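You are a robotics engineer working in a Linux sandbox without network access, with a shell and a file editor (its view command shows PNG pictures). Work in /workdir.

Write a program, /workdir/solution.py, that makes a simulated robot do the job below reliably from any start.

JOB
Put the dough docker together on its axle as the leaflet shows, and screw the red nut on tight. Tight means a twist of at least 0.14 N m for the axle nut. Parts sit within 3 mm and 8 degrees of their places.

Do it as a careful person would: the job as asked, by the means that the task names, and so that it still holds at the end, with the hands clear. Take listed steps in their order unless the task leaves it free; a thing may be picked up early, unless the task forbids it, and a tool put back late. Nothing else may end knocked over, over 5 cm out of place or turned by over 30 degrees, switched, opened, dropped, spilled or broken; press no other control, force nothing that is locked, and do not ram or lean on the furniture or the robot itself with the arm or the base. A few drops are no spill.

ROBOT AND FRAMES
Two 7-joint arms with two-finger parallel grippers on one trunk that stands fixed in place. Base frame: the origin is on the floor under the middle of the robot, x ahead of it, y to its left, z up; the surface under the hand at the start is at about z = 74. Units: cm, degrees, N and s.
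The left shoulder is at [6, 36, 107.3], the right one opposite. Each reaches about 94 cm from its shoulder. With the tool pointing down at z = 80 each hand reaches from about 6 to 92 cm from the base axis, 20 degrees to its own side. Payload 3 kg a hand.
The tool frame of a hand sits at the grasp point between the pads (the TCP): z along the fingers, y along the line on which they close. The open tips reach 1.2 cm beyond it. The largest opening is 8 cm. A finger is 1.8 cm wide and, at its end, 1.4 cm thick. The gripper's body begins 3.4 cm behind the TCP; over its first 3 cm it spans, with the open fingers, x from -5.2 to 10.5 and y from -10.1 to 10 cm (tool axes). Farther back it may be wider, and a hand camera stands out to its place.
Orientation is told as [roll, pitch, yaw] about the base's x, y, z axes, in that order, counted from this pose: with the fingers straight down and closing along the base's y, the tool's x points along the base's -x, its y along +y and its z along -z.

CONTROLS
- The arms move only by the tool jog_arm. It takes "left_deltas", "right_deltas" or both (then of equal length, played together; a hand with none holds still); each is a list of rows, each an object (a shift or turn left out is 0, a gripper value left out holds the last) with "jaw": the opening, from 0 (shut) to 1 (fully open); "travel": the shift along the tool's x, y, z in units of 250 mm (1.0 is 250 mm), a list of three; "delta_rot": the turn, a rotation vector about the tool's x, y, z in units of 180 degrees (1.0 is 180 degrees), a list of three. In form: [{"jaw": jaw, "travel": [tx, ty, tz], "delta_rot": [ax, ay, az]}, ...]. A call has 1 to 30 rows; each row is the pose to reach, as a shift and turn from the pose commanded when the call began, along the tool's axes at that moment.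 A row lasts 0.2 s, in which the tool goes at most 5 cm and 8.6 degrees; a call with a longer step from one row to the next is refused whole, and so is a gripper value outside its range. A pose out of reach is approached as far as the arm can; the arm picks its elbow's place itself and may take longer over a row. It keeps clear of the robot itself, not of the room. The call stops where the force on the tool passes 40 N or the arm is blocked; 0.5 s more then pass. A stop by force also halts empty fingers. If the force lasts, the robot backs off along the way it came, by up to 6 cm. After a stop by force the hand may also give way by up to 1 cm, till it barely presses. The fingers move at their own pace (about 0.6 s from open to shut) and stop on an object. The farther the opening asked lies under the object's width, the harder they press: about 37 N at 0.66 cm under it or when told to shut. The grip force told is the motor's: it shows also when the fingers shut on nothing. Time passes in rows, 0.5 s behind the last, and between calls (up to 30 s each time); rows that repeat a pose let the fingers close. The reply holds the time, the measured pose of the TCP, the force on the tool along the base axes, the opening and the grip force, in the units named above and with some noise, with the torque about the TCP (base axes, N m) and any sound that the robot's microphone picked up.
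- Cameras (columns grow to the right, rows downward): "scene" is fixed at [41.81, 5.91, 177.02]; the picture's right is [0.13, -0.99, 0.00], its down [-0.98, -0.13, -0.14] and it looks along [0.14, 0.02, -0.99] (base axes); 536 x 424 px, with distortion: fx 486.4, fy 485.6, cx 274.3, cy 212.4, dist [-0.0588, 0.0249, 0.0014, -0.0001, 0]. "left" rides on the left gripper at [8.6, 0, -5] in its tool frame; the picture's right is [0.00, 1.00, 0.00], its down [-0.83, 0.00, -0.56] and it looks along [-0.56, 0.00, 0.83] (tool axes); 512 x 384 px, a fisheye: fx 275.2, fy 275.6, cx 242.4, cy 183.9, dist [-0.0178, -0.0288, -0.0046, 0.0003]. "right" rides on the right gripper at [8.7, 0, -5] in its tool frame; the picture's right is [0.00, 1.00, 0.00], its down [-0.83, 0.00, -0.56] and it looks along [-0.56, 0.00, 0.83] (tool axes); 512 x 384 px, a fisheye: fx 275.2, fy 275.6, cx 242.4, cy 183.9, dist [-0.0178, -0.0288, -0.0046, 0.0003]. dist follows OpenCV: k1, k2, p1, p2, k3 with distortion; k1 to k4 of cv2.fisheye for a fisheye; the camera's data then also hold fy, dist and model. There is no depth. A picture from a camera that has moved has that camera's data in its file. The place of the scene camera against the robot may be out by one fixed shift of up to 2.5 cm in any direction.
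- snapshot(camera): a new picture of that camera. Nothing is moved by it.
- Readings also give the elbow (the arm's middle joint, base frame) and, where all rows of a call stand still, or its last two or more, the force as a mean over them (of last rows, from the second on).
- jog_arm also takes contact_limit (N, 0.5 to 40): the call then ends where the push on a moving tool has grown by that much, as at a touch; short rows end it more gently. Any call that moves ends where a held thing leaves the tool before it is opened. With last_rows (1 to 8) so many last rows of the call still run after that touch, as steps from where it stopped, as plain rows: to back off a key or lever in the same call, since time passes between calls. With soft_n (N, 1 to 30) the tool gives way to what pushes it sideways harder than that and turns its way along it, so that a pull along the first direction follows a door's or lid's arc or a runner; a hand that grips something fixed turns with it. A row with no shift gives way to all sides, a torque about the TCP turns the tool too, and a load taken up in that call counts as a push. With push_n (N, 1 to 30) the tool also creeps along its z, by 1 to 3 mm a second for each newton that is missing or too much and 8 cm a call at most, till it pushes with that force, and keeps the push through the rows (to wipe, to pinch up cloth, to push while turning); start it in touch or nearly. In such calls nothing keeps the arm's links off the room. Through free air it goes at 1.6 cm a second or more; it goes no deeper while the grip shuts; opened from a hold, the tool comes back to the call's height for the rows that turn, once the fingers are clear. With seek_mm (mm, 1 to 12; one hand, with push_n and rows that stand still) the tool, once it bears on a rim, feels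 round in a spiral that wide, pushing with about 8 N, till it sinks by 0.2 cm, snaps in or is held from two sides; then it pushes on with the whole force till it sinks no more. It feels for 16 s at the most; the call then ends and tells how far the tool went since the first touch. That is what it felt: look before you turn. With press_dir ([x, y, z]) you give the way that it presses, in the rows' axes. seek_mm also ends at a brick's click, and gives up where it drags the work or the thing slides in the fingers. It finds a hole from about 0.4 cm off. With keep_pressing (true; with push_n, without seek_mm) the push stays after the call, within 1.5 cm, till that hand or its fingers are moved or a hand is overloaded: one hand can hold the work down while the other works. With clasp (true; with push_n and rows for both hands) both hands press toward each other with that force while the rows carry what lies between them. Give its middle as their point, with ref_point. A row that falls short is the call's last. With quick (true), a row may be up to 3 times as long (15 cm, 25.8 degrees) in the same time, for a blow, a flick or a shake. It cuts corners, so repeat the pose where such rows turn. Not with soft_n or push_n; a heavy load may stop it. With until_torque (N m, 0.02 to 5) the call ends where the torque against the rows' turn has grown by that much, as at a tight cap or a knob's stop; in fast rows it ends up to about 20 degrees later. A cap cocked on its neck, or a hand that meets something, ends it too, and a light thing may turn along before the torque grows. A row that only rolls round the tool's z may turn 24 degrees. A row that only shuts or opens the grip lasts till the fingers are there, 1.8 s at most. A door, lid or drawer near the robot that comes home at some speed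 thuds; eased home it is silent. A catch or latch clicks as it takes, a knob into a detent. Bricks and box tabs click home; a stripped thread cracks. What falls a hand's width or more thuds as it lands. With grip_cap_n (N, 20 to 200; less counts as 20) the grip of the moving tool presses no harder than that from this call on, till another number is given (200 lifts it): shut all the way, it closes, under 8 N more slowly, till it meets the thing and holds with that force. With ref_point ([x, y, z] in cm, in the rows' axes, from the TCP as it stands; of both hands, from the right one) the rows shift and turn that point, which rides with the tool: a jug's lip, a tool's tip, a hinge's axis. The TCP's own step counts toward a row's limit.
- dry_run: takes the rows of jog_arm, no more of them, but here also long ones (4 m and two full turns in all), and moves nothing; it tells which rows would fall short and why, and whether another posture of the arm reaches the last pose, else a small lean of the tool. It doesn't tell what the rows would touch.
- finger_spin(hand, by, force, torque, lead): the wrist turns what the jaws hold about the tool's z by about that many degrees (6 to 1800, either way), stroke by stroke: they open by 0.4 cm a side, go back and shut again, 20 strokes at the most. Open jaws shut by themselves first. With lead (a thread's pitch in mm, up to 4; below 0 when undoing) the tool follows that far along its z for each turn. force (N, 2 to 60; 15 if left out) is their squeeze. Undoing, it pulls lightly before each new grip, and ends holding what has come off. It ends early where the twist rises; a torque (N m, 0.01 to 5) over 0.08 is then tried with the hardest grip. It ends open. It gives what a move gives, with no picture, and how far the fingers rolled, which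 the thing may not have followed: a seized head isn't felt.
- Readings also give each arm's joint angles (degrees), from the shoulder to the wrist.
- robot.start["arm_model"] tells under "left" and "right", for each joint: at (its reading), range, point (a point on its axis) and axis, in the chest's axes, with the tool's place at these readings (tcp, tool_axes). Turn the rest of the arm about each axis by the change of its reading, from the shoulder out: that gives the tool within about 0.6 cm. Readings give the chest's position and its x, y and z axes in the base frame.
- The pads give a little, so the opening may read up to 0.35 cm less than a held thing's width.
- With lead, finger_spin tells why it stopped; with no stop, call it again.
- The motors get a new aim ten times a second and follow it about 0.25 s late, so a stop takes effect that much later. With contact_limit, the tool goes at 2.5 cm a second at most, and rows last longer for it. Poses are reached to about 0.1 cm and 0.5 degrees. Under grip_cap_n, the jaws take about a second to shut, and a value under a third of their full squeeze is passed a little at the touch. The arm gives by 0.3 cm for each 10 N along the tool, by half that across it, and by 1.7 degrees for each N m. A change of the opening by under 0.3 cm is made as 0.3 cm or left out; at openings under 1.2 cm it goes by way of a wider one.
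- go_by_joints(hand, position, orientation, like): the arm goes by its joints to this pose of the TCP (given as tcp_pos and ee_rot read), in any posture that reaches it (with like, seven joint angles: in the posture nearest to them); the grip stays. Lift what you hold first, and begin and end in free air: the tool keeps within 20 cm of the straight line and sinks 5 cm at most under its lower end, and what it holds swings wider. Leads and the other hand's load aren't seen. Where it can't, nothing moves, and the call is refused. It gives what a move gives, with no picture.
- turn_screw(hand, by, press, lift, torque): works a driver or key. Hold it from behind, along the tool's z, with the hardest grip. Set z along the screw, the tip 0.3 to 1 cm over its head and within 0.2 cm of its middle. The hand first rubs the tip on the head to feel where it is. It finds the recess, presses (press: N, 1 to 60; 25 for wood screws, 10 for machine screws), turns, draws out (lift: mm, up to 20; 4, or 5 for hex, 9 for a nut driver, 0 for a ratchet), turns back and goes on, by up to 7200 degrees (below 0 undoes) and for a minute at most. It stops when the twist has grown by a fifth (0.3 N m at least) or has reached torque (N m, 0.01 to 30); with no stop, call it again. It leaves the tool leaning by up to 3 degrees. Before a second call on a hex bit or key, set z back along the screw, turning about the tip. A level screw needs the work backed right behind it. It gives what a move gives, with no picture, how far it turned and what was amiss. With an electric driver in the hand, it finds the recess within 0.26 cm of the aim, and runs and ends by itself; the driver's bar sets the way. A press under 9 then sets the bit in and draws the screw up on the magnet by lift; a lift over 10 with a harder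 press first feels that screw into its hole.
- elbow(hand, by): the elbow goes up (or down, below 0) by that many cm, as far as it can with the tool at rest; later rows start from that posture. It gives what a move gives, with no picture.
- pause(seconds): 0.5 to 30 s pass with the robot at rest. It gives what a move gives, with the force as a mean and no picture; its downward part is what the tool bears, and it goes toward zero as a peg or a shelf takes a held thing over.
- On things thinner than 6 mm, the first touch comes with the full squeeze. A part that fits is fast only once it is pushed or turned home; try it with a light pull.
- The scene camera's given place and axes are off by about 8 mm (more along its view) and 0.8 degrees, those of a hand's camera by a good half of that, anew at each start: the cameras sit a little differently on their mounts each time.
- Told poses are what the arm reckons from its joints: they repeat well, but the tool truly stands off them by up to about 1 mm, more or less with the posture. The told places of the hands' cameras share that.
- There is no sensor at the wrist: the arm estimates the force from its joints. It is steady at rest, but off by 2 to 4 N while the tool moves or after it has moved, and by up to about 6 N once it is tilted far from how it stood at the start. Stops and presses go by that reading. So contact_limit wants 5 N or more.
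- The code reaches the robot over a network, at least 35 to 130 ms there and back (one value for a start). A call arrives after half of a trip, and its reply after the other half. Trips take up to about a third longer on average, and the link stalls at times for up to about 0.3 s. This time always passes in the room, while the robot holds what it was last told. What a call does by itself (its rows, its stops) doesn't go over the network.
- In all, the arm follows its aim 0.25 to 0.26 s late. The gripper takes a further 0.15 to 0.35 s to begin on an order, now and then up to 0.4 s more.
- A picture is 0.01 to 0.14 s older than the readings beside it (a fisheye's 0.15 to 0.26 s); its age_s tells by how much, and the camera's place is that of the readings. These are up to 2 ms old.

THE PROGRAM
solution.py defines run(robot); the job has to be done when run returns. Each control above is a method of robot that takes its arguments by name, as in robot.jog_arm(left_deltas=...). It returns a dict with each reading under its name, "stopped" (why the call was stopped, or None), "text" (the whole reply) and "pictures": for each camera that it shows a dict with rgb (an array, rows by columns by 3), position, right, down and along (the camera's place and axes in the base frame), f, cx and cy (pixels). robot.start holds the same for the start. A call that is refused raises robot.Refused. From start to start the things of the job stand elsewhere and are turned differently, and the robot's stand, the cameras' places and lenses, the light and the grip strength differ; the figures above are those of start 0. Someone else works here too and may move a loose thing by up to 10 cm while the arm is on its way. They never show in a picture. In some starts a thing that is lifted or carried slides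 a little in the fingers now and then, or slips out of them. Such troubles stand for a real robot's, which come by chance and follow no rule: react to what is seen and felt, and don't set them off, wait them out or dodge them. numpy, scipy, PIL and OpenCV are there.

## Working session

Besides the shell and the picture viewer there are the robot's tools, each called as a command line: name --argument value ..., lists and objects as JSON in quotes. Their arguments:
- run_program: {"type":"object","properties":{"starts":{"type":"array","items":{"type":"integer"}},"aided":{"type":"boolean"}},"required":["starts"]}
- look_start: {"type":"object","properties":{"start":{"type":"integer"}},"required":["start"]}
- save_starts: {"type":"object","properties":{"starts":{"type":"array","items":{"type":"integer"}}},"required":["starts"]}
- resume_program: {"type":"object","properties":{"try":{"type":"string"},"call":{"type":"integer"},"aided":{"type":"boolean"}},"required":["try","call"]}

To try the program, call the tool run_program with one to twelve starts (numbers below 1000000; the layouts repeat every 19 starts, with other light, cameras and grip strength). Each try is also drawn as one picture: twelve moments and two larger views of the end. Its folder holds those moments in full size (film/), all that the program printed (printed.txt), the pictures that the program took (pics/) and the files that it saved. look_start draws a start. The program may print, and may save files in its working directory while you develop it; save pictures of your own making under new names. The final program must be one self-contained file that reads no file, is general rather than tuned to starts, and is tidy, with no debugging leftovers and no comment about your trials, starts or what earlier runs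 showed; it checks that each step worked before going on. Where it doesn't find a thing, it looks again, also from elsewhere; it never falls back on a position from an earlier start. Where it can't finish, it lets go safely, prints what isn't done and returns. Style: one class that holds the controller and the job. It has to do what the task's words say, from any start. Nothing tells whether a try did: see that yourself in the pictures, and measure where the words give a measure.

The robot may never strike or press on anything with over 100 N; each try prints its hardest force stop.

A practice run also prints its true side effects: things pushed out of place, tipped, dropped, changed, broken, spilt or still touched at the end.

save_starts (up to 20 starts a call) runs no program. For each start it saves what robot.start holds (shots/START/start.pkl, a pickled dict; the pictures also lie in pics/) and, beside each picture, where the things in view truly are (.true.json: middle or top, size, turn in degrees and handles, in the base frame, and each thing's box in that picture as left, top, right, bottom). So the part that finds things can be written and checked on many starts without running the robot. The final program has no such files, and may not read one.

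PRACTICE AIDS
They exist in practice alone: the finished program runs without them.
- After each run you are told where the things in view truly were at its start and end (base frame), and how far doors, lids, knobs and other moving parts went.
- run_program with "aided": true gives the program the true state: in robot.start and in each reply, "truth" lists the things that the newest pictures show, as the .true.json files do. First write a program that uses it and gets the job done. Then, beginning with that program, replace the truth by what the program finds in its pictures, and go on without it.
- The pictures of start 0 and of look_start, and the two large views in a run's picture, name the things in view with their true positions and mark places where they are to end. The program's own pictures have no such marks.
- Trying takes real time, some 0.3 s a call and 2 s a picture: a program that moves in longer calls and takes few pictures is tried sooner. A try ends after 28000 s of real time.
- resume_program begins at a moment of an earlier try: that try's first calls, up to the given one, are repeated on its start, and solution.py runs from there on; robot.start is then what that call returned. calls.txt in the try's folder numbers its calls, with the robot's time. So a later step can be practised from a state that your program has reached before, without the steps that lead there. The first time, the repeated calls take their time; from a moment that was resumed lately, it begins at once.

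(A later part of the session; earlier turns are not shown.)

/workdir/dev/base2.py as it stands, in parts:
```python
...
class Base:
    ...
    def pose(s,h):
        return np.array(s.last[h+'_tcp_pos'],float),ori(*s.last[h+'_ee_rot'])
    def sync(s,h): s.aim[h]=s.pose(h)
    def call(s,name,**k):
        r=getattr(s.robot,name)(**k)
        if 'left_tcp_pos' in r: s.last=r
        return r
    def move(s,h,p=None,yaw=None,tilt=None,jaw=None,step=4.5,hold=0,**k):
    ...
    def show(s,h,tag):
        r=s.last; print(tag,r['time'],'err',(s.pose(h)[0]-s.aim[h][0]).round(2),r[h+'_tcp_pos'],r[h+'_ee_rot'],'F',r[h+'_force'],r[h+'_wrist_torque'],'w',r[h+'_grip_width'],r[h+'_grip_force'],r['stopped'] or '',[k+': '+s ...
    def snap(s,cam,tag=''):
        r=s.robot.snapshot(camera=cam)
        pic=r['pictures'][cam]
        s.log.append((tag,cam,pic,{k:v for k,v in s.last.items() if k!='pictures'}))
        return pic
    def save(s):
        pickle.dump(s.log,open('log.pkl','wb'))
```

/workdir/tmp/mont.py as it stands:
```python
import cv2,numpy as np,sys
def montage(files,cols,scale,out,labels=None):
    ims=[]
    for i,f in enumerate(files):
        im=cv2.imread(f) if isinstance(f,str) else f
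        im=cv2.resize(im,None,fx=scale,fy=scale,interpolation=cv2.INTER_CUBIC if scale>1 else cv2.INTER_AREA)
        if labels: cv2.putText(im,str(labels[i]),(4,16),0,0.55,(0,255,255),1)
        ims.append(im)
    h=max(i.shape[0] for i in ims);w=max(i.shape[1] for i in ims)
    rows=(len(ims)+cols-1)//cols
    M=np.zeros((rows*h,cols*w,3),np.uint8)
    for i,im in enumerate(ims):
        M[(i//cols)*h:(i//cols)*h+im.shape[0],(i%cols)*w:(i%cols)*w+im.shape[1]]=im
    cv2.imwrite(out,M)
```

```bash
cd /workdir; grep -E "^(settle|shut|over|on )" runs/005_start0/printed.txt | cut -c1-190; tail -4 runs/005_start0/calls.txt; python3 -c "
import sys,pickle,cv2; sys.path.insert(0,'tmp')
from mont import *
L=pickle.load(open('runs/005_start0/log.pkl','rb'))
ims=[p['rgb'][...,::-1].copy() for t,c,p,r in L]
print(len(ims))
idx=[2,3,4,5,8,9,10,11,14,15,16,17,51,52,53,68]
montage([ims[i] for i in idx],4,0.9,'tmp/a.png',[str(i)+L[i][0] for i in idx])
"
```

```text
settle 4.0 err [ 0.02  0.02 -0.07] [63.32, 1.02, 94.93] [0.2, 0.2, 0.1] F [-0.1, 0.8, 0.9] [-0.14, 0.05, -0.02] w 8.0 0.0  
settle 5.2 err [-0.01  0.01  0.  ] [63.29, 1.01, 95.0] [0.0, 0.0, 0.1] F [0.0, 1.0, 0.6] [-0.23, 0.02, -0.02] w 8.0 0.0  
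settle 6.3 err [0.   0.01 0.  ] [63.3, 1.01, 95.0] [0.0, 0.0, 0.1] F [0.1, 1.1, 0.7] [-0.24, 0.04, -0.02] w 8.0 0.0  
settle 7.4 err [-0.01  0.01  0.  ] [63.29, 1.01, 95.0] [0.0, 0.0, 0.1] F [-0.1, 1.2, 0.5] [-0.25, 0.02, -0.02] w 8.0 0.1  
shut 13.6 err [0.03 0.   0.03] [69.46, 10.65, 75.38] [0.0, 0.0, 0.1] F [-0.8, 1.0, 1.6] [-0.11, -0.12, 0.19] w 3.25 36.5  
over 17.6 err [ 0.    0.02 -0.02] [63.33, 0.99, 91.23] [0.0, 0.0, 0.0] F [-1.1, 1.1, 0.8] [-0.15, -0.16, -0.02] w 3.25 36.9  
on 20.2 err [ 0.   -0.02  0.01] [63.33, 0.95, 86.61] [0.0, 0.0, 0.0] F [-1.4, 0.5, 1.9] [-0.13, -0.17, 0.18] w 3.25 37.2  
shut 30.1 err [ 0.01  0.01 -0.03] [49.71, 29.64, 75.32] [-0.2, -0.1, 3.9] F [-1.1, 1.0, 2.1] [-0.12, -0.02, 0.17] w 4.71 36.7  
over 35.1 err [ 0.04  0.   -0.02] [63.37, 0.97, 91.23] [0.0, -0.1, 0.2] F [-0.9, 0.4, 1.3] [-0.03, -0.14, 0.03] w 4.71 36.8  
on 37.7 err [0.02 0.   0.01] [63.35, 0.97, 86.61] [0.0, -0.1, 0.2] F [-0.5, -0.4, 0.8] [0.09, -0.12, 0.08] w 4.71 36.8  
shut 46.7 err [ 0.03 -0.01  0.06] [56.16, 12.04, 75.41] [-0.2, 0.1, -30.0] F [-2.2, 0.8, 1.4] [-0.14, -0.21, 0.21] w 1.73 37.1  
over 51.0 err [0.01 0.02 0.03] [63.34, 0.99, 91.28] [0.1, -0.1, 0.1] F [-0.7, 1.6, 1.1] [-0.15, -0.02, -0.07] w 1.73 37.0  
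on 53.6 err [ 0.01 -0.03  0.  ] [63.34, 0.94, 86.6] [0.1, 0.0, 0.1] F [-2.1, 1.0, 2.4] [-0.08, -0.28, 0.22] w 1.73 37.3  
shut 63.0 err [0.01 0.   0.04] [49.74, 11.25, 75.39] [-0.1, -0.1, -8.1] F [-1.9, 0.9, 1.3] [-0.12, -0.17, 0.01] w 4.71 36.9  
over 67.2 err [ 0.02 -0.01  0.07] [63.35, 0.96, 91.32] [-0.2, -0.2, 0.1] F [-0.9, 1.4, 0.6] [-0.19, -0.05, -0.08] w 4.71 37.0  
on 69.8 err [ 0.01  0.02 -0.01] [63.34, 0.99, 86.59] [-0.2, -0.2, 0.1] F [-2.7, 1.1, 3.2] [-0.08, -0.19, 0.12] w 4.71 37.4  
shut 79.4 err [ 0.03 -0.01  0.03] [57.46, 8.44, 75.38] [0.0, 0.0, -49.9] F [-0.4, 1.0, 1.1] [-0.08, -0.01, 0.18] w 1.81 37.4  
over 84.2 err [ 0.   -0.03  0.03] [63.33, 0.94, 91.28] [0.0, 0.0, -0.2] F [-0.5, 0.7, 1.4] [-0.02, -0.02, 0.04] w 1.81 36.9  
on 86.0 err [0. 0. 0.] [63.34, 0.93, 89.42] [0.0, 0.1, -0.2] F [-1.9, -0.2, -0.8] [-0.08, -0.16, -0.01] w 1.81 37.1 stopped in row 2 (left hand): the force on the tool changed by as much as 
shut 95.5 err [-0.07  0.02  0.03] [60.96, 17.87, 75.38] [0.1, -0.1, 10.3] F [-0.9, 1.2, 2.8] [-0.1, -0.1, 0.17] w 4.71 36.8  
over 99.8 err [-0.04  0.    0.03] [63.29, 0.97, 91.28] [0.0, 0.0, 0.5] F [-0.6, 0.2, 0.7] [0.06, -0.09, -0.08] w 4.71 37.0  
on 102.4 err [-0.04  0.03  0.05] [63.29, 1.0, 86.65] [0.0, 0.0, 0.5] F [-1.6, -0.3, 1.7] [0.02, -0.01, 0.16] w 4.71 37.4  
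shut 116.1 err [-0.02  0.05  0.06] [54.25, -6.91, 75.41] [0.0, 0.0, 10.1] F [0.2, 0.1, -0.2] [-0.03, -0.01, 0.17] w 1.77 37.0  
over 120.1 err [0.03 0.04 0.03] [63.23, 1.15, 91.28] [0.1, 0.1, 0.2] F [-0.2, -1.1, -0.5] [0.17, -0.12, -0.05] w 1.77 36.8  
on 122.0 err [0. 0. 0.] [63.29, 1.09, 89.5] [0.1, -0.1, 0.1] F [0.2, -0.6, -2.5] [0.16, 0.13, 0.04] w 1.77 37.2 stopped in row 2 (right hand): the force on the tool changed by as much as was
shut 133.0 err [-0.09 -0.03  0.03] [51.48, -20.08, 75.38] [-0.2, -0.1, 14.8] F [1.2, 0.6, -1.2] [-0.03, 0.11, 0.02] w 4.71 37.0  
over 139.2 err [-0.08 -0.04  0.06] [63.12, 1.07, 91.31] [-0.2, 0.1, -0.3] F [1.6, 0.3, 0.4] [0.04, 0.24, 0.12] w 4.71 37.5  
on 142.0 err [-0.12 -0.01  0.04] [63.08, 1.1, 86.64] [-0.2, 0.2, -0.3] F [0.1, -1.2, 0.5] [0.32, -0.12, 0.22] w 4.71 37.1  
shut 155.2 err [-0.11  0.03 -0.06] [74.16, -6.63, 75.45] [0.0, 12.1, 179.8] F [-0.4, 0.1, -0.7] [0.07, -0.08, 0.19] w 1.77 37.0  
over 163.3 err [-0.05  0.06 -0.04] [63.15, 1.17, 91.37] [-0.2, 12.2, -0.3] F [-0.3, -0.8, -1.0] [0.06, 0.12, -0.05] w 1.77 37.2  
on 164.7 err [0. 0. 0.] [63.14, 1.17, 90.82] [-0.2, 12.2, -0.3] F [1.8, 0.6, 0.5] [0.0, 0.15, 0.02] w 1.77 36.4 stopped in row 1 (right hand): the force on the tool changed by as much as was
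shut 181.7 err [-0.06  0.08  0.03] [72.97, 2.03, 75.38] [-0.1, -0.1, -176.8] F [-1.0, 1.1, 2.8] [-0.18, -0.09, 0.14] w 4.71 37.3  
over 189.6 err [-0.06  0.    0.02] [63.27, 0.97, 91.27] [0.2, 0.1, 0.0] F [-0.2, 0.1, 1.6] [0.03, 0.06, 0.11] w 4.71 37.1  
on 191.8 err [-0.03  0.05  0.03] [63.3, 1.02, 87.63] [0.2, 0.1, 0.1] F [-0.6, 0.4, 2.1] [0.02, -0.05, 0.19] w 4.71 37.1  
shut 201.8 err [-0.12  0.11 -0.02] [72.71, 30.16, 75.33] [0.1, 0.1, 0.1] F [-1.3, 1.1, 2.4] [-0.18, -0.14, 0.17] w 3.29 36.9  
over 206.6 err [-0.05  0.05  0.02] [63.28, 1.02, 91.27] [0.0, -0.1, 0.1] F [-2.2, 1.3, 0.8] [-0.08, -0.27, 0.07] w 3.29 36.7  
on 208.3 err [-0.04  0.07 -0.03] [63.29, 1.04, 88.77] [0.0, -0.1, 0.1] F [-2.1, 0.3, 1.4] [-0.04, -0.17, 0.16] w 3.29 36.8  
shut 221.5 err [-0.15  0.05  0.08] [53.02, -11.21, 75.78] [0.2, 0.0, 0.3] F [0.6, -0.2, 1.1] [0.01, 0.03, 0.28] w 2.68 36.8  ['stops so far: 1']
191 224.0 s jog_arm
192 225.4 s jog_arm
193 226.4 s jog_arm
194 226.6 s snapshot
69
```

View /workdir/tmp/a.png

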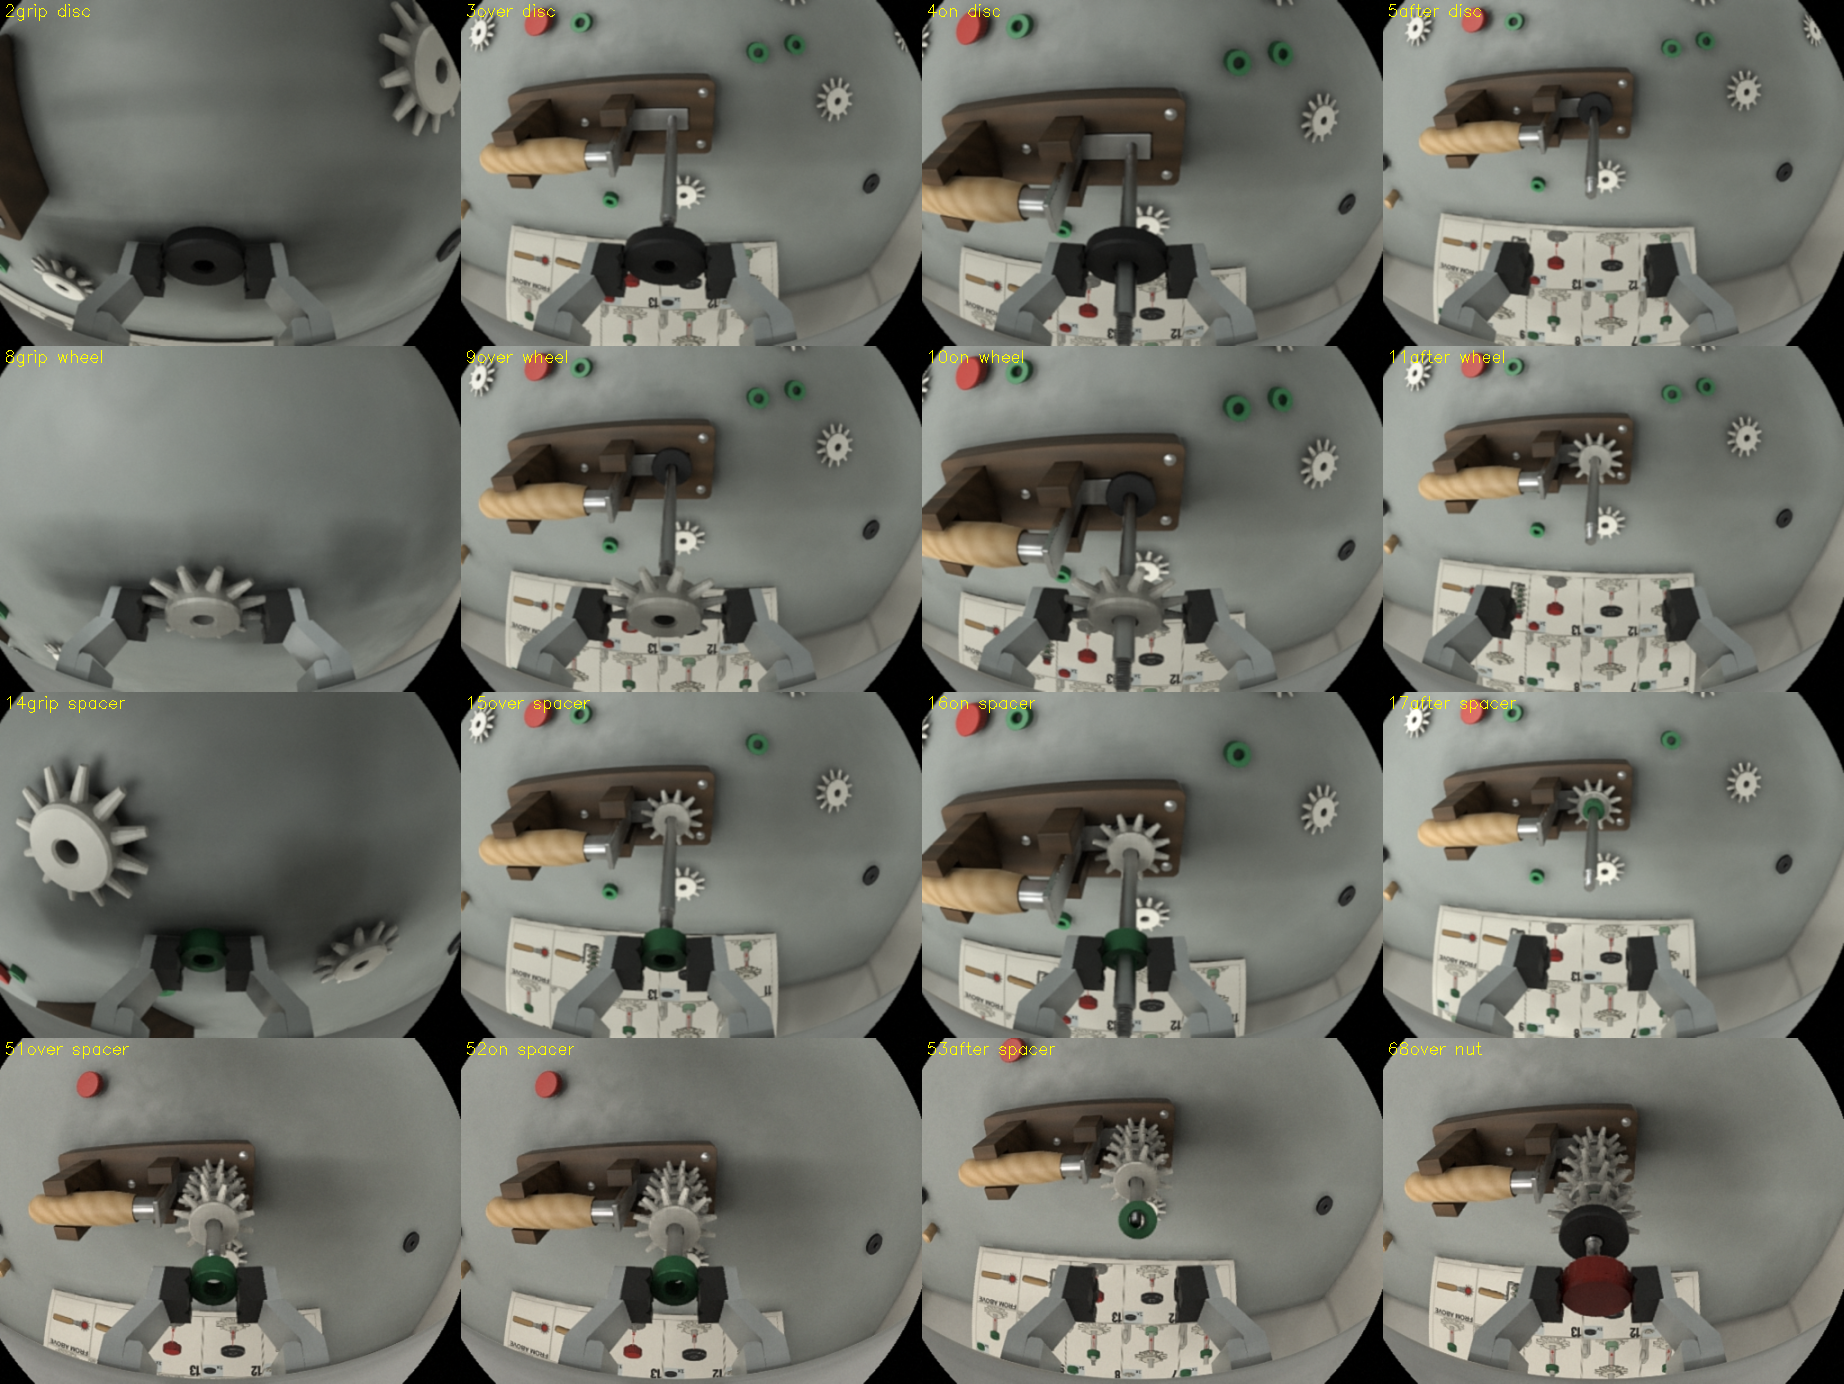

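```bash
cd /workdir; cat dev/base2.py > solution.py; cat >> solution.py <<'E'
def run(robot):
    b=Base(robot); h='right'
    b.call('pause',seconds=.5); b.sync(h); b.show(h,'start')
    p=b.pose(h)[0]
    b.move(h,p+[.2,-.15,0],0,0); b.call('pause',seconds=.5); b.sync(h); b.show(h,'centred'); b.snap(h,'over')
    p=b.pose(h)[0]
    b.move(h,p+[0,0,-2.5],contact_limit=6,step=.25); b.show(h,'touch'); b.snap(h,'touch')
    for i in range(5):
        r=b.call('finger_spin',hand=h,by=720,lead=1.0,torque=0.2,force=15); b.show(h,'spin'); b.snap(h,'spin')
        if i==0: print(r['text'])
        if r['stopped']: break
    b.sync(h); b.ang[h]=np.array([b.last[h+'_ee_rot'][2],0])
    b.move(h,b.pose(h)[0]+[0,0,5],jaw=.6); b.snap(h,'end')
    b.save()
E
```

```text
(no output)
```

resume_program --try "runs/005_start0" --call 194

```text
start 0: the program ran to its end; ended at 399 s after 14 calls; force stops 0; side effects: none; picture: runs/006_start0/film.png
truly, at the start (base frame, cm): end disc middle [69.5, 10.7, 74.4], turned -173.0 degrees; pin wheel middle [51.6, -20.1, 74.6], turned -120.0 degrees; wheel spacer middle [56.2, 12.1, 74.5], turned 8.0 degrees; pin wheel middle [49.7, 29.7, 74.6], turned -41.0 degrees; wheel spacer middle [57.5, 8.5, 74.5], turned 13.0 degrees; pin wheel middle [49.8, 11.3, 74.6], turned 67.0 degrees; wheel spacer middle [54.3, -7.0, 74.5], turned -157.0 degrees; pin wheel middle [61.1, 17.9, 74.6], turned 85.0 degrees; wheel spacer middle [74.3, -6.7, 74.5], turned -58.0 degrees; pin wheel middle [73.1, 2.0, 74.6], turned 48.0 degrees; end disc middle [72.9, 30.1, 74.4], turned -106.0 degrees; axle nut middle [53.2, -11.3, 74.9], turned -172.0 degrees; docker frame middle [63.3, -6.4, 82.8], turned -90.0 degrees; stone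 spring middle [55.3, -36.5, 74.8], turned -90.0 degrees; crank washer middle [62.3, -36.5, 74.2], turned -90.0 degrees; crank nut middle [70.3, -36.0, 74.9], turned -90.0 degrees
truly, at the end (base frame, cm): end disc middle [63.3, 1.0, 77.0], turned -172.0 degrees; pin wheel middle [63.3, 0.9, 84.5], turned -136.0 degrees; wheel spacer middle [63.3, 0.9, 79.1], turned 39.0 degrees; pin wheel middle [63.3, 1.0, 78.0], turned -44.0 degrees; wheel spacer middle [63.3, 1.0, 81.2], turned 64.0 degrees; pin wheel middle [63.3, 0.9, 80.2], turned 78.0 degrees; wheel spacer middle [63.3, 0.9, 83.4], turned -168.0 degrees; pin wheel middle [63.3, 0.9, 82.3], turned 77.0 degrees; wheel spacer middle [63.3, 1.0, 85.6], turned 124.0 degrees; pin wheel middle [63.3, 1.0, 86.7], turned -136.0 degrees; end disc middle [63.3, 1.0, 87.7], turned -106.0 degrees; axle nut middle [63.3, 1.0, 89.1], turned -172.0 degrees; docker frame middle [63.3, -6.4, 82.8], turned -90.0 degrees; dough docker leaflet middle [91.7, -5.5, 87.3], turned -93.0 degrees; crank nut middle [70.3, -36.0, 74.9], turned -90.0 degrees; crank washer middle [62.3, -36.5, 74.2], turned -90.0 degrees
start 227.7 err [0. 0. 0.] [63.05, 1.23, 91.62] [0.2, 0.0, 0.3] F [0.3, -0.7, 1.1] [0.22, 0.13, -0.02] w 2.68 36.6  ['stops so far: 1']
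centred 229.7 err [0. 0. 0.] [63.14, 1.06, 91.61] [0.2, 0.0, 0.3] F [1.1, -0.3, -0.3] [-0.01, 0.29, -0.21] w 2.68 37.1  ['stops so far: 1']
touch 231.7 err [0. 0. 0.] [63.25, 1.06, 90.7] [0.1, -0.1, -0.3] F [1.7, 0.2, 1.3] [-0.15, 0.09, 0.08] w 2.68 37.9 stopped in row 6 (right hand): the force on the tool changed by as much as was asked; the commanded pose now lies on the row's line, as far along as the tool got ['stops so far: 1']
spin 283.5 err [-0.03  0.07 -0.18] [63.22, 1.13, 90.52] [-0.4, -0.2, -0.7] F [1.6, -0.4, -0.1] [0.01, 0.08, -0.13] w 4.22 0.1  ['stops so far: 1', 'fingers rolled: 720.0', 'strokes: 6']
time: 283.5
left_tcp_pos: [48.66, 33.48, 102.53]
left_ee_rot: [-0.1, -0.3, -0.1]
left_force: [-1.1, 1.2, 0.8]
left_mean force: [-1.04, 0.98, 0.72]
left_wrist_torque: [-0.02, -0.12, -0.01]
left_grip_width: 4.67
left_grip_force: 0.1
left_joint angles: [24.2, -18.8, -20.5, 144.9, -8.0, 52.8, 9.5]
left_elbow: [4.6, 39.8, 139.71]
right_tcp_pos: [63.22, 1.13, 90.52]
right_ee_rot: [-0.4, -0.2, -0.7]
right_force: [1.6, -0.4, -0.1]
right_mean force: [1.56, -0.39, -0.2]
right_wrist_torque: [0.01, 0.08, -0.13]
right_grip_width: 4.22
right_grip_force: 0.1
right_joint angles: [28.3, 33.8, 5.6, 95.3, -4.6, 51.0, 36.5]
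right_elbow: [27.08, -23.71, 128.99]
chest position: [-0.01, 0.0, 107.32]
chest axes: [[1.0, 0.0, 0.0], [0.0, 1.0, 0.0], [0.0, 0.0, 1.0]]
stops so far: 1
fingers rolled: 720.0
strokes: 6
spin 336.3 err [ 0.03 -0.05 -0.37] [63.28, 1.01, 90.33] [-0.8, 0.7, -1.2] F [1.1, -1.1, 0.3] [0.15, 0.07, 0.09] w 4.22 0.0  ['stops so far: 1', 'fingers rolled: 720.0', 'strokes: 6']
spin 397.0 err [ 0.09 -0.01 -0.52] [63.34, 1.05, 90.18] [-0.1, 1.6, 66.8] F [0.9, 1.1, 0.7] [0.1, 0.05, 0.07] w 4.18 0.0 the twist at the wrist rose to the torque asked for ['stops so far: 1', 'fingers rolled: 678.0', 'strokes: 7']
```

```bash
cd /workdir; tail -3 runs/006_start0/printed.txt; python3 -c "
import sys,pickle,cv2; sys.path.insert(0,'tmp')
from mont import *
L=pickle.load(open('runs/006_start0/log.pkl','rb'))
ims=[p['rgb'][100:,80:400,::-1].copy() for t,c,p,r in L]
print(L[4][3]['text'])
montage(ims,3,1.8,'tmp/a.png',[l[0] for l in L])
"
```

```text
strokes: 6
spin 336.3 err [ 0.03 -0.05 -0.37] [63.28, 1.01, 90.33] [-0.8, 0.7, -1.2] F [1.1, -1.1, 0.3] [0.15, 0.07, 0.09] w 4.22 0.0  ['stops so far: 1', 'fingers rolled: 720.0', 'strokes: 6']
spin 397.0 err [ 0.09 -0.01 -0.52] [63.34, 1.05, 90.18] [-0.1, 1.6, 66.8] F [0.9, 1.1, 0.7] [0.1, 0.05, 0.07] w 4.18 0.0 the twist at the wrist rose to the torque asked for ['stops so far: 1', 'fingers rolled: 678.0', 'strokes: 7']
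time: 397.0
left_tcp_pos: [48.66, 33.49, 102.53]
left_ee_rot: [-0.1, -0.3, -0.1]
left_force: [-1.6, 0.9, 0.9]
left_mean force: [-1.6, 0.98, 1.07]
left_wrist_torque: [-0.21, -0.23, -0.04]
left_grip_width: 4.67
left_grip_force: 0.1
left_joint angles: [24.1, -18.8, -20.4, 144.9, -8.0, 52.8, 9.5]
left_elbow: [4.6, 39.8, 139.71]
right_tcp_pos: [63.34, 1.05, 90.18]
right_ee_rot: [-0.1, 1.6, 66.8]
right_force: [0.9, 1.1, 0.7]
right_mean force: [1.36, 1.29, 0.74]
right_wrist_torque: [0.1, 0.05, 0.07]
right_grip_width: 4.18
right_grip_force: 0.0
right_joint angles: [19.6, 35.8, 16.0, 93.7, -12.8, 53.5, -26.2]
right_elbow: [28.69, -25.5, 128.31]
chest position: [-0.01, 0.0, 107.32]
chest axes: [[1.0, 0.0, 0.0], [0.0, 1.0, 0.0], [0.0, 0.0, 1.0]]
stops so far: 1
fingers rolled: 678.0
strokes: 7
stopped: the twist at the wrist rose to the torque asked for
```

View /workdir/tmp/a.png

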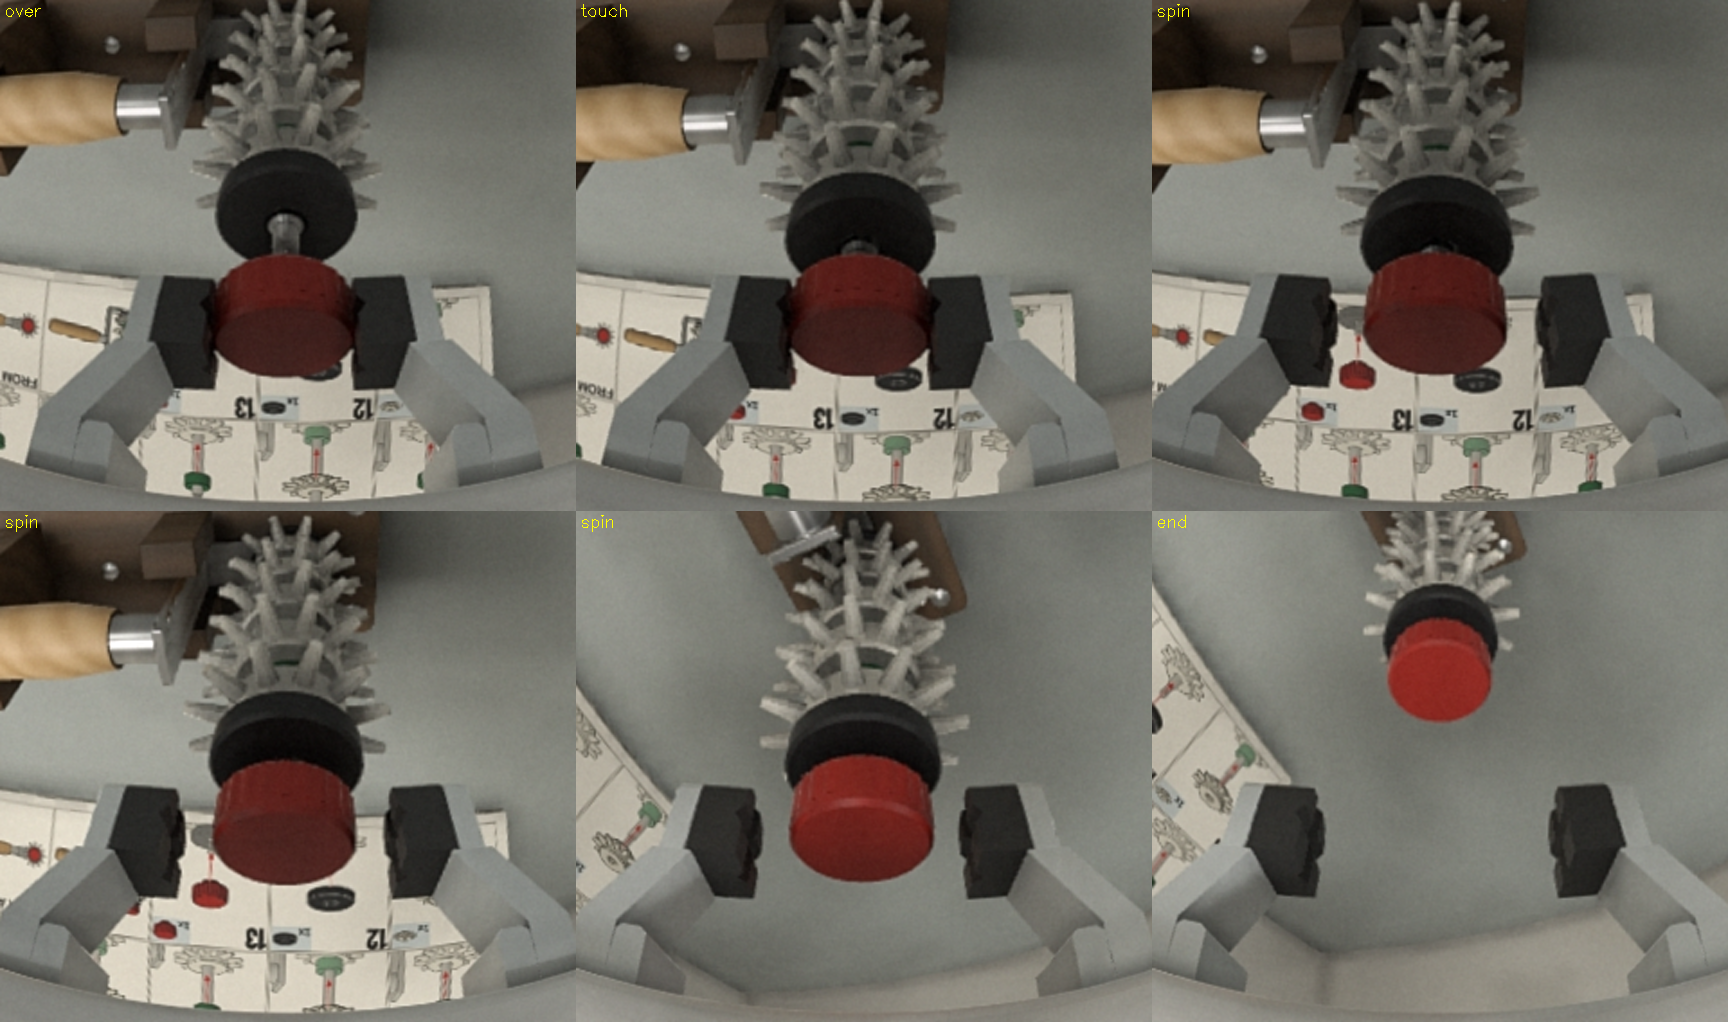

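```bash
cd /workdir; tail -8 runs/006_start0/calls.txt; cat dev/base2.py > solution.py; cat >> solution.py <<'E'
def run(robot):
    b=Base(robot); h='right'
    b.call('pause',seconds=.5); b.sync(h); b.show(h,'start')
    p=b.pose(h)[0]; y0=60
    b.move(h,p,y0+10,0); b.move(h,p,y0,0); b.call('pause',seconds=1); b.show(h,'free')
    for k in (3,6): b.move(h,p,y0-k,0,hold=3); b.show(h,'free')
    b.move(h,jaw=0); b.call('pause',seconds=1); b.show(h,'shut')
    for k in list(range(8,30,2))+list(range(30,150,8)):
        r=b.move(h,p,y0-k,0,hold=3); print(k,r[h+'_ee_rot'],r[h+'_wrist_torque'],r[h+'_tcp_pos'][2],r[h+'_force'],r['stopped'],[(a,c) for a,c in r.items() if 'sound' in a or 'hear' in a])
    print(r['text'])
    r=robot.snapshot(camera=h); print([t for t in r['truth'] if 'nut' in t['name']] if isinstance(r['truth'],list) else r['truth'])
E
```

```text
201 283.5 s finger_spin
202 283.6 s snapshot
203 336.3 s finger_spin
204 336.4 s snapshot
205 397.0 s finger_spin
206 397.2 s snapshot
207 398.7 s jog_arm
208 398.9 s snapshot
```

resume_program --try "runs/006_start0" --call 205 --aided true

```text
start 0: the program ran to its end; ended at 446 s after 35 calls; force stops 0; side effects: dd nut is still touched; picture: runs/007_start0/film.png
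truly, at the start (base frame, cm): end disc middle [69.5, 10.7, 74.4], turned -173.0 degrees; pin wheel middle [51.6, -20.1, 74.6], turned -120.0 degrees; wheel spacer middle [56.2, 12.1, 74.5], turned 8.0 degrees; pin wheel middle [49.7, 29.7, 74.6], turned -41.0 degrees; wheel spacer middle [57.5, 8.5, 74.5], turned 13.0 degrees; pin wheel middle [49.8, 11.3, 74.6], turned 67.0 degrees; wheel spacer middle [54.3, -7.0, 74.5], turned -157.0 degrees; pin wheel middle [61.1, 17.9, 74.6], turned 85.0 degrees; wheel spacer middle [74.3, -6.7, 74.5], turned -58.0 degrees; pin wheel middle [73.1, 2.0, 74.6], turned 48.0 degrees; end disc middle [72.9, 30.1, 74.4], turned -106.0 degrees; axle nut middle [53.2, -11.3, 74.9], turned -172.0 degrees; docker frame middle [63.3, -6.4, 82.8], turned -90.0 degrees; stone spring middle [55.3, -36.5, 74.8], turned -90.0 degrees; crank washer middle [62.3, -36.5, 74.2], turned -90.0 degrees; crank nut middle [70.3, -36.0, 74.9], turned -90.0 degrees
truly, at the end (base frame, cm): end disc middle [63.4, 1.0, 77.0], turned -173.0 degrees; pin wheel middle [63.3, 1.0, 84.5], turned -136.0 degrees; wheel spacer middle [63.3, 1.0, 79.1], turned 39.0 degrees; pin wheel middle [63.3, 1.0, 78.0], turned -45.0 degrees; wheel spacer middle [63.3, 1.0, 81.3], turned 63.0 degrees; pin wheel middle [63.3, 0.9, 80.2], turned 78.0 degrees; wheel spacer middle [63.3, 0.9, 83.4], turned -169.0 degrees; pin wheel middle [63.3, 0.9, 82.3], turned 77.0 degrees; wheel spacer middle [63.3, 1.0, 85.6], turned 124.0 degrees; pin wheel middle [63.3, 1.0, 86.7], turned -136.0 degrees; end disc middle [63.3, 1.0, 87.7], turned -106.0 degrees; axle nut middle [63.3, 1.0, 89.1], turned -173.0 degrees; docker frame middle [63.3, -6.4, 82.8], turned -90.0 degrees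; dough docker leaflet middle [91.7, -5.5, 87.3], turned -93.0 degrees; crank nut middle [70.3, -36.0, 74.9], turned -90.0 degrees; crank washer middle [62.3, -36.5, 74.2], turned -90.0 degrees
.4] [-0.09, 0.17, 0.14] 90.22 [1.6, -0.2, 1.7] None []
22 [0.1, -0.1, 38.8] [-0.09, 0.09, 0.14] 90.22 [1.6, 0.5, 1.8] None []
24 [0.1, -0.1, 36.7] [0.06, 0.08, 0.35] 90.22 [1.4, -2.0, 0.9] None []
26 [0.2, -0.1, 34.9] [0.27, 0.17, 0.51] 90.22 [2.7, 0.0, -0.1] None []
28 [0.2, -0.1, 33.3] [0.08, 0.05, 0.6] 90.21 [1.3, -0.4, -0.2] None []
30 [0.0, 0.1, 31.1] [-0.02, 0.12, 0.42] 90.21 [1.7, -1.6, -0.8] None []
38 [0.1, 0.1, 23.0] [-0.13, 0.04, 0.25] 90.21 [1.2, -0.1, -0.4] None []
46 [0.2, 0.2, 14.4] [0.06, 0.12, 0.28] 90.22 [1.1, 0.1, -1.0] None []
54 [0.0, 0.1, 6.7] [-0.03, -0.06, 0.34] 90.21 [1.0, -0.6, -0.7] None []
62 [0.0, 0.1, -0.9] [0.17, 0.13, 0.6] 90.22 [2.1, -1.1, 0.0] None []
70 [0.0, 0.1, -9.2] [-0.12, 0.05, 0.25] 90.23 [0.1, 1.7, -0.7] None []
78 [0.0, 0.1, -17.3] [0.26, -0.04, 0.06] 90.23 [-0.3, 0.0, -1.2] None []
86 [0.0, 0.1, -25.0] [-0.06, 0.06, 0.47] 90.25 [0.7, 2.4, 0.5] None []
94 [0.0, 0.0, -33.0] [0.07, 0.0, 0.54] 90.26 [2.6, 2.6, -0.8] None []
102 [0.1, 0.0, -41.1] [0.0, 0.05, 0.33] 90.28 [1.3, 2.4, -0.3] None []
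110 [0.1, 0.0, -49.6] [0.16, 0.02, 0.16] 90.22 [1.9, 1.2, -0.3] None []
118 [0.2, -0.1, -57.0] [-0.12, 0.0, 0.47] 90.2 [2.5, -0.2, -0.9] None []
126 [0.2, -0.1, -65.2] [-0.06, 0.1, 0.4] 90.2 [1.8, 1.9, 0.1] None []
134 [0.2, -0.1, -73.5] [0.03, -0.07, 0.14] 90.21 [1.2, 1.8, 0.8] None []
142 [0.2, -0.1, -81.4] [0.11, 0.03, 0.2] 90.2 [1.0, -2.3, 0.1] None []
time: 445.7
left_tcp_pos: [48.64, 33.49, 102.53]
left_ee_rot: [-0.1, -0.3, -0.1]
left_force: [-1.3, 0.4, 0.9]
left_mean force: [-1.19, 0.39, 1.07]
left_wrist_torque: [-0.14, -0.19, 0.04]
left_grip_width: 4.67
left_grip_force: 0.1
left_joint angles: [24.1, -18.8, -20.4, 144.9, -7.9, 52.8, 9.5]
left_elbow: [4.61, 39.78, 139.71]
right_tcp_pos: [63.31, 0.97, 90.2]
right_ee_rot: [0.2, -0.1, -81.4]
right_force: [1.0, -2.3, 0.1]
right_mean force: [0.98, -1.55, 0.1]
right_wrist_torque: [0.11, 0.03, 0.2]
right_grip_width: 2.64
right_grip_force: 36.7
right_joint angles: [41.1, 34.3, -9.5, 95.6, 6.7, 50.6, 110.2]
right_elbow: [25.39, -20.91, 128.78]
right joints allow a turn about the tool's z of: [30.0, -350.0]
chest position: [-0.01, 0.0, 107.32]
chest axes: [[1.0, 0.0, 0.0], [0.0, 1.0, 0.0], [0.0, 0.0, 1.0]]
stops so far: 1
[{'name': 'axle nut', 'centre': [63.3, 1.0, 89.1], 'size': [2.7, 2.7, 1.7], 'yaw': -173.0, 'tilt': 0, 'foot_top_z': [88.3, 90.0]}, {'name': 'crank nut', 'centre': [70.3, -36.0, 74.9], 'size': [2.7, 2.7, 1.7], 'yaw': -90.0, 'tilt': 0, 'foot_top_z': [74.0, 75.7]}]
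```

```bash
cd /workdir; head -14 runs/007_start0/printed.txt
```

```text
start 398.2 err [0. 0. 0.] [63.33, 1.06, 90.2] [-0.1, 1.6, 66.8] F [0.8, 1.1, 0.7] [0.1, 0.04, 0.07] w 4.18 0.1  ['stops so far: 1']
free 401.7 err [ 0.01 -0.05  0.02] [63.34, 1.01, 90.22] [0.3, 0.0, 60.3] F [0.1, -0.7, -1.4] [0.16, -0.07, 0.04] w 4.18 0.1  ['stops so far: 1']
free 403.1 err [ 0.01 -0.01  0.01] [63.34, 1.05, 90.21] [-0.1, -0.3, 57.2] F [0.8, -0.4, -0.6] [0.13, 0.08, 0.01] w 4.18 0.1  ['stops so far: 1']
free 404.6 err [ 0.   -0.02  0.03] [63.33, 1.04, 90.23] [0.1, -0.1, 54.4] F [-0.2, -0.2, -0.2] [-0.03, -0.01, 0.03] w 4.18 0.2  ['stops so far: 1']
shut 407.9 err [0.   0.   0.02] [63.33, 1.06, 90.22] [0.1, -0.1, 54.3] F [-0.4, 0.8, -0.2] [-0.07, -0.09, 0.05] w 2.7 36.8  ['stops so far: 1']
8 [0.1, -0.1, 52.9] [0.07, 0.05, 0.37] 90.22 [1.3, -0.5, 0.8] None []
10 [0.1, -0.1, 50.7] [-0.1, 0.21, 0.29] 90.22 [2.2, 0.3, 0.7] None []
12 [0.1, -0.1, 48.7] [0.03, 0.26, 0.07] 90.22 [2.5, -0.1, 2.4] None []
14 [0.2, -0.1, 46.5] [-0.12, 0.29, 0.06] 90.22 [3.2, 0.0, 1.0] None []
16 [0.2, -0.1, 44.5] [-0.02, 0.24, 0.15] 90.21 [1.9, -1.0, 2.2] None []
18 [0.1, -0.1, 42.7] [0.03, 0.26, 0.31] 90.22 [1.9, -0.8, 2.4] None []
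20 [0.1, -0.1, 40.4] [-0.09, 0.17, 0.14] 90.22 [1.6, -0.2, 1.7] None []
22 [0.1, -0.1, 38.8] [-0.09, 0.09, 0.14] 90.22 [1.6, 0.5, 1.8] None []
24 [0.1, -0.1, 36.7] [0.06, 0.08, 0.35] 90.22 [1.4, -2.0, 0.9] None []
```

```bash
cd /workdir; cat dev/base2.py > solution.py; cat >> solution.py <<'E'
def run(robot):
    b=Base(robot); h='right'
    def nut():
        r=robot.snapshot(camera=h); b.log.append(('',h,r['pictures'][h],{})); print('   ',[(t['centre'],t['yaw'],t['foot_top_z']) for t in r['truth'] if t['name']=='axle nut'])
    b.call('pause',seconds=.5); b.sync(h); b.show(h,'start'); nut()
    p=b.pose(h)[0]
    b.move(h,p,60,0,hold=3); b.move(h,jaw=0); b.call('pause',seconds=1); b.show(h,'shut'); nut()
    for k in range(55,-30,-5):
        r=b.move(h,p,k,0,hold=3); print(k,r[h+'_ee_rot'],r[h+'_wrist_torque'],r[h+'_grip_width'],r[h+'_force'],r['stopped'])
        if k in (55,50,30,0): nut()
    b.move(h,jaw=.5); nut()
    for tq in (0.08,0.15,0.2,0.25,0.3,0.4):
        r=b.call('finger_spin',hand=h,by=900 if tq<.1 else 120,lead=1.0,torque=tq,force=15); b.show(h,'spin %s'%tq); nut()
    b.save()
E
```

```text
(no output)
```

resume_program --try "runs/006_start0" --call 203 --aided true

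```text
start 0: the program ran to its end; ended at 503 s after 41 calls; force stops 0; side effects: none; picture: runs/008_start0/film.png
truly, at the start (base frame, cm): end disc middle [69.5, 10.7, 74.4], turned -173.0 degrees; pin wheel middle [51.6, -20.1, 74.6], turned -120.0 degrees; wheel spacer middle [56.2, 12.1, 74.5], turned 8.0 degrees; pin wheel middle [49.7, 29.7, 74.6], turned -41.0 degrees; wheel spacer middle [57.5, 8.5, 74.5], turned 13.0 degrees; pin wheel middle [49.8, 11.3, 74.6], turned 67.0 degrees; wheel spacer middle [54.3, -7.0, 74.5], turned -157.0 degrees; pin wheel middle [61.1, 17.9, 74.6], turned 85.0 degrees; wheel spacer middle [74.3, -6.7, 74.5], turned -58.0 degrees; pin wheel middle [73.1, 2.0, 74.6], turned 48.0 degrees; end disc middle [72.9, 30.1, 74.4], turned -106.0 degrees; axle nut middle [53.2, -11.3, 74.9], turned -172.0 degrees; docker frame middle [63.3, -6.4, 82.8], turned -90.0 degrees; stone spring middle [55.3, -36.5, 74.8], turned -90.0 degrees; crank washer middle [62.3, -36.5, 74.2], turned -90.0 degrees; crank nut middle [70.3, -36.0, 74.9], turned -90.0 degrees
truly, at the end (base frame, cm): end disc middle [63.3, 0.9, 77.0], turned -173.0 degrees; pin wheel middle [63.3, 0.9, 84.5], turned -136.0 degrees; wheel spacer middle [63.2, 0.9, 79.1], turned 39.0 degrees; pin wheel middle [63.3, 1.0, 78.0], turned -45.0 degrees; wheel spacer middle [63.2, 0.9, 81.2], turned 63.0 degrees; pin wheel middle [63.3, 0.9, 80.2], turned 78.0 degrees; wheel spacer middle [63.3, 0.9, 83.4], turned -169.0 degrees; pin wheel middle [63.3, 0.9, 82.3], turned 77.0 degrees; wheel spacer middle [63.3, 0.9, 85.6], turned 124.0 degrees; pin wheel middle [63.3, 0.9, 86.7], turned -136.0 degrees; end disc middle [63.3, 0.9,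 87.7], turned -107.0 degrees; axle nut middle [63.3, 1.0, 89.1], turned -172.0 degrees; docker frame middle [63.3, -6.4, 82.8], turned -90.0 degrees; dough docker leaflet middle [91.7, -5.5, 87.3], turned -93.0 degrees; crank nut middle [70.3, -36.0, 74.9], turned -90.0 degrees; crank washer middle [62.3, -36.5, 74.2], turned -90.0 degrees
, 0.1, 24.9] [0.1, -0.09, -0.06] 2.66 [0.4, -0.8, -1.6] None
20 [-0.1, 0.1, 20.2] [0.15, -0.01, 0.01] 2.66 [-0.1, -0.4, 0.2] None
15 [-0.1, -0.1, 14.9] [0.03, -0.06, 0.02] 2.66 [0.2, 0.6, 0.2] None
10 [-0.1, -0.1, 10.0] [-0.03, -0.12, -0.04] 2.66 [-0.6, -0.8, -0.4] None
5 [-0.1, -0.1, 5.0] [0.13, 0.09, -0.26] 2.66 [0.7, 0.1, 1.0] None
0 [0.0, -0.1, 0.1] [0.22, 0.19, 0.06] 2.66 [1.1, -0.9, -0.5] None
    [([63.3, 1.0, 89.3], 125.0, [88.5, 90.2])]
-5 [-0.1, 0.0, -5.1] [0.0, 0.04, 0.1] 2.66 [1.4, -0.8, 0.5] None
-10 [0.0, 0.0, -10.1] [0.03, 0.0, 0.14] 2.66 [0.4, 0.6, -0.7] None
-15 [0.0, 0.0, -14.9] [0.03, -0.01, 0.04] 2.66 [-0.4, 0.5, -0.5] None
-20 [0.0, 0.0, -20.2] [0.21, -0.05, -0.02] 2.66 [0.6, 0.2, 1.7] None
-25 [0.0, 0.0, -25.0] [-0.05, 0.14, 0.1] 2.66 [1.3, 0.7, 1.3] None
    [([63.3, 1.0, 89.3], 100.0, [88.5, 90.2])]
spin 0.08 419.0 err [ 0.08  0.   -0.19] [63.37, 1.02, 90.15] [-0.8, 0.2, -36.9] F [1.1, 0.9, 1.1] [-0.23, 0.14, 0.0] w 4.18 0.1 the twist at the wrist rose to the torque asked for ['stops so far: 1', 'fingers rolled: 562.0', 'strokes: 5']
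    [([63.3, 1.0, 89.2], -156.0, [88.3, 90.0])]
spin 0.15 431.7 err [ 0.07 -0.01 -0.18] [63.36, 1.01, 90.16] [-0.8, 0.3, -42.5] F [1.6, 0.1, 0.2] [-0.01, 0.17, 0.12] w 4.18 0.0 the twist at the wrist rose to the torque asked for ['stops so far: 1', 'fingers rolled: 2.0', 'strokes: 2']
    [([63.3, 1.0, 89.1], -163.0, [88.3, 90.0])]
spin 0.2 444.7 err [ 0.08  0.   -0.18] [63.37, 1.02, 90.16] [-0.6, 0.4, -49.1] F [0.9, 1.8, -0.2] [-0.02, 0.05, 0.15] w 4.18 0.0 the twist at the wrist rose to the torque asked for ['stops so far: 1', 'fingers rolled: 2.0', 'strokes: 2']
    [([63.3, 1.0, 89.1], -169.0, [88.3, 90.0])]
spin 0.25 458.1 err [ 0.13  0.05 -0.19] [63.42, 1.07, 90.15] [-0.4, 0.4, -55.7] F [0.2, 0.5, -0.2] [-0.1, -0.1, 0.06] w 4.2 0.0 the twist at the wrist rose to the torque asked for ['stops so far: 1', 'fingers rolled: 2.0', 'strokes: 2']
    [([63.3, 1.0, 89.1], -172.0, [88.3, 90.0])]
spin 0.3 484.0 err [ 0.05  0.13 -0.15] [63.34, 1.15, 90.19] [-0.2, 0.4, -27.9] F [1.8, 1.2, -1.5] [-0.14, 0.07, -0.07] w 4.2 0.0 the twist at the wrist rose to the torque asked for ['stops so far: 1', 'fingers rolled: 61.0', 'strokes: 3']
    [([63.3, 1.0, 89.1], -172.0, [88.3, 90.0])]
spin 0.4 502.8 err [ 0.11  0.01 -0.17] [63.4, 1.03, 90.17] [0.0, 0.5, -27.6] F [0.3, 1.8, 0.7] [-0.16, 0.14, -0.12] w 4.2 0.0  ['stops so far: 1', 'fingers rolled: 120.0', 'strokes: 2']
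    [([63.3, 1.0, 89.1], -172.0, [88.3, 90.0])]
```

```bash
cd /workdir; head -14 runs/008_start0/printed.txt
```

```text
start 337.4 err [0. 0. 0.] [63.29, 1.02, 90.34] [-0.8, 0.7, -1.2] F [1.1, -1.1, 0.4] [0.15, 0.06, 0.09] w 4.22 0.1  ['stops so far: 1']
    [([63.3, 1.0, 89.3], -175.0, [88.5, 90.2])]
shut 343.2 err [-0.02  0.    0.04] [63.27, 1.02, 90.38] [-0.3, 0.0, 59.8] F [1.1, -1.3, -0.7] [0.23, 0.21, -0.02] w 2.66 37.4  ['stops so far: 1']
    [([63.3, 1.0, 89.3], -175.0, [88.5, 90.2])]
55 [-0.2, 0.0, 55.1] [0.06, -0.05, 0.03] 2.66 [0.5, -1.2, 0.5] None
    [([63.3, 1.0, 89.3], -180.0, [88.5, 90.2])]
50 [-0.2, 0.0, 49.9] [0.21, 0.23, 0.03] 2.66 [2.1, -1.1, -0.4] None
    [([63.3, 1.0, 89.3], 175.0, [88.5, 90.2])]
45 [-0.2, 0.0, 44.9] [-0.19, 0.01, 0.03] 2.66 [1.3, 1.3, 0.4] None
40 [-0.1, 0.1, 40.0] [-0.05, 0.11, -0.03] 2.66 [0.9, 0.1, 0.3] None
35 [-0.1, 0.1, 35.2] [0.17, 0.12, -0.06] 2.66 [1.7, 0.9, 0.1] None
30 [-0.1, 0.1, 29.8] [0.02, 0.04, -0.03] 2.66 [0.8, -0.3, -1.6] None
    [([63.3, 1.0, 89.3], 155.0, [88.5, 90.2])]
25 [-0.1, 0.1, 24.9] [0.1, -0.09, -0.06] 2.66 [0.4, -0.8, -1.6] None
```

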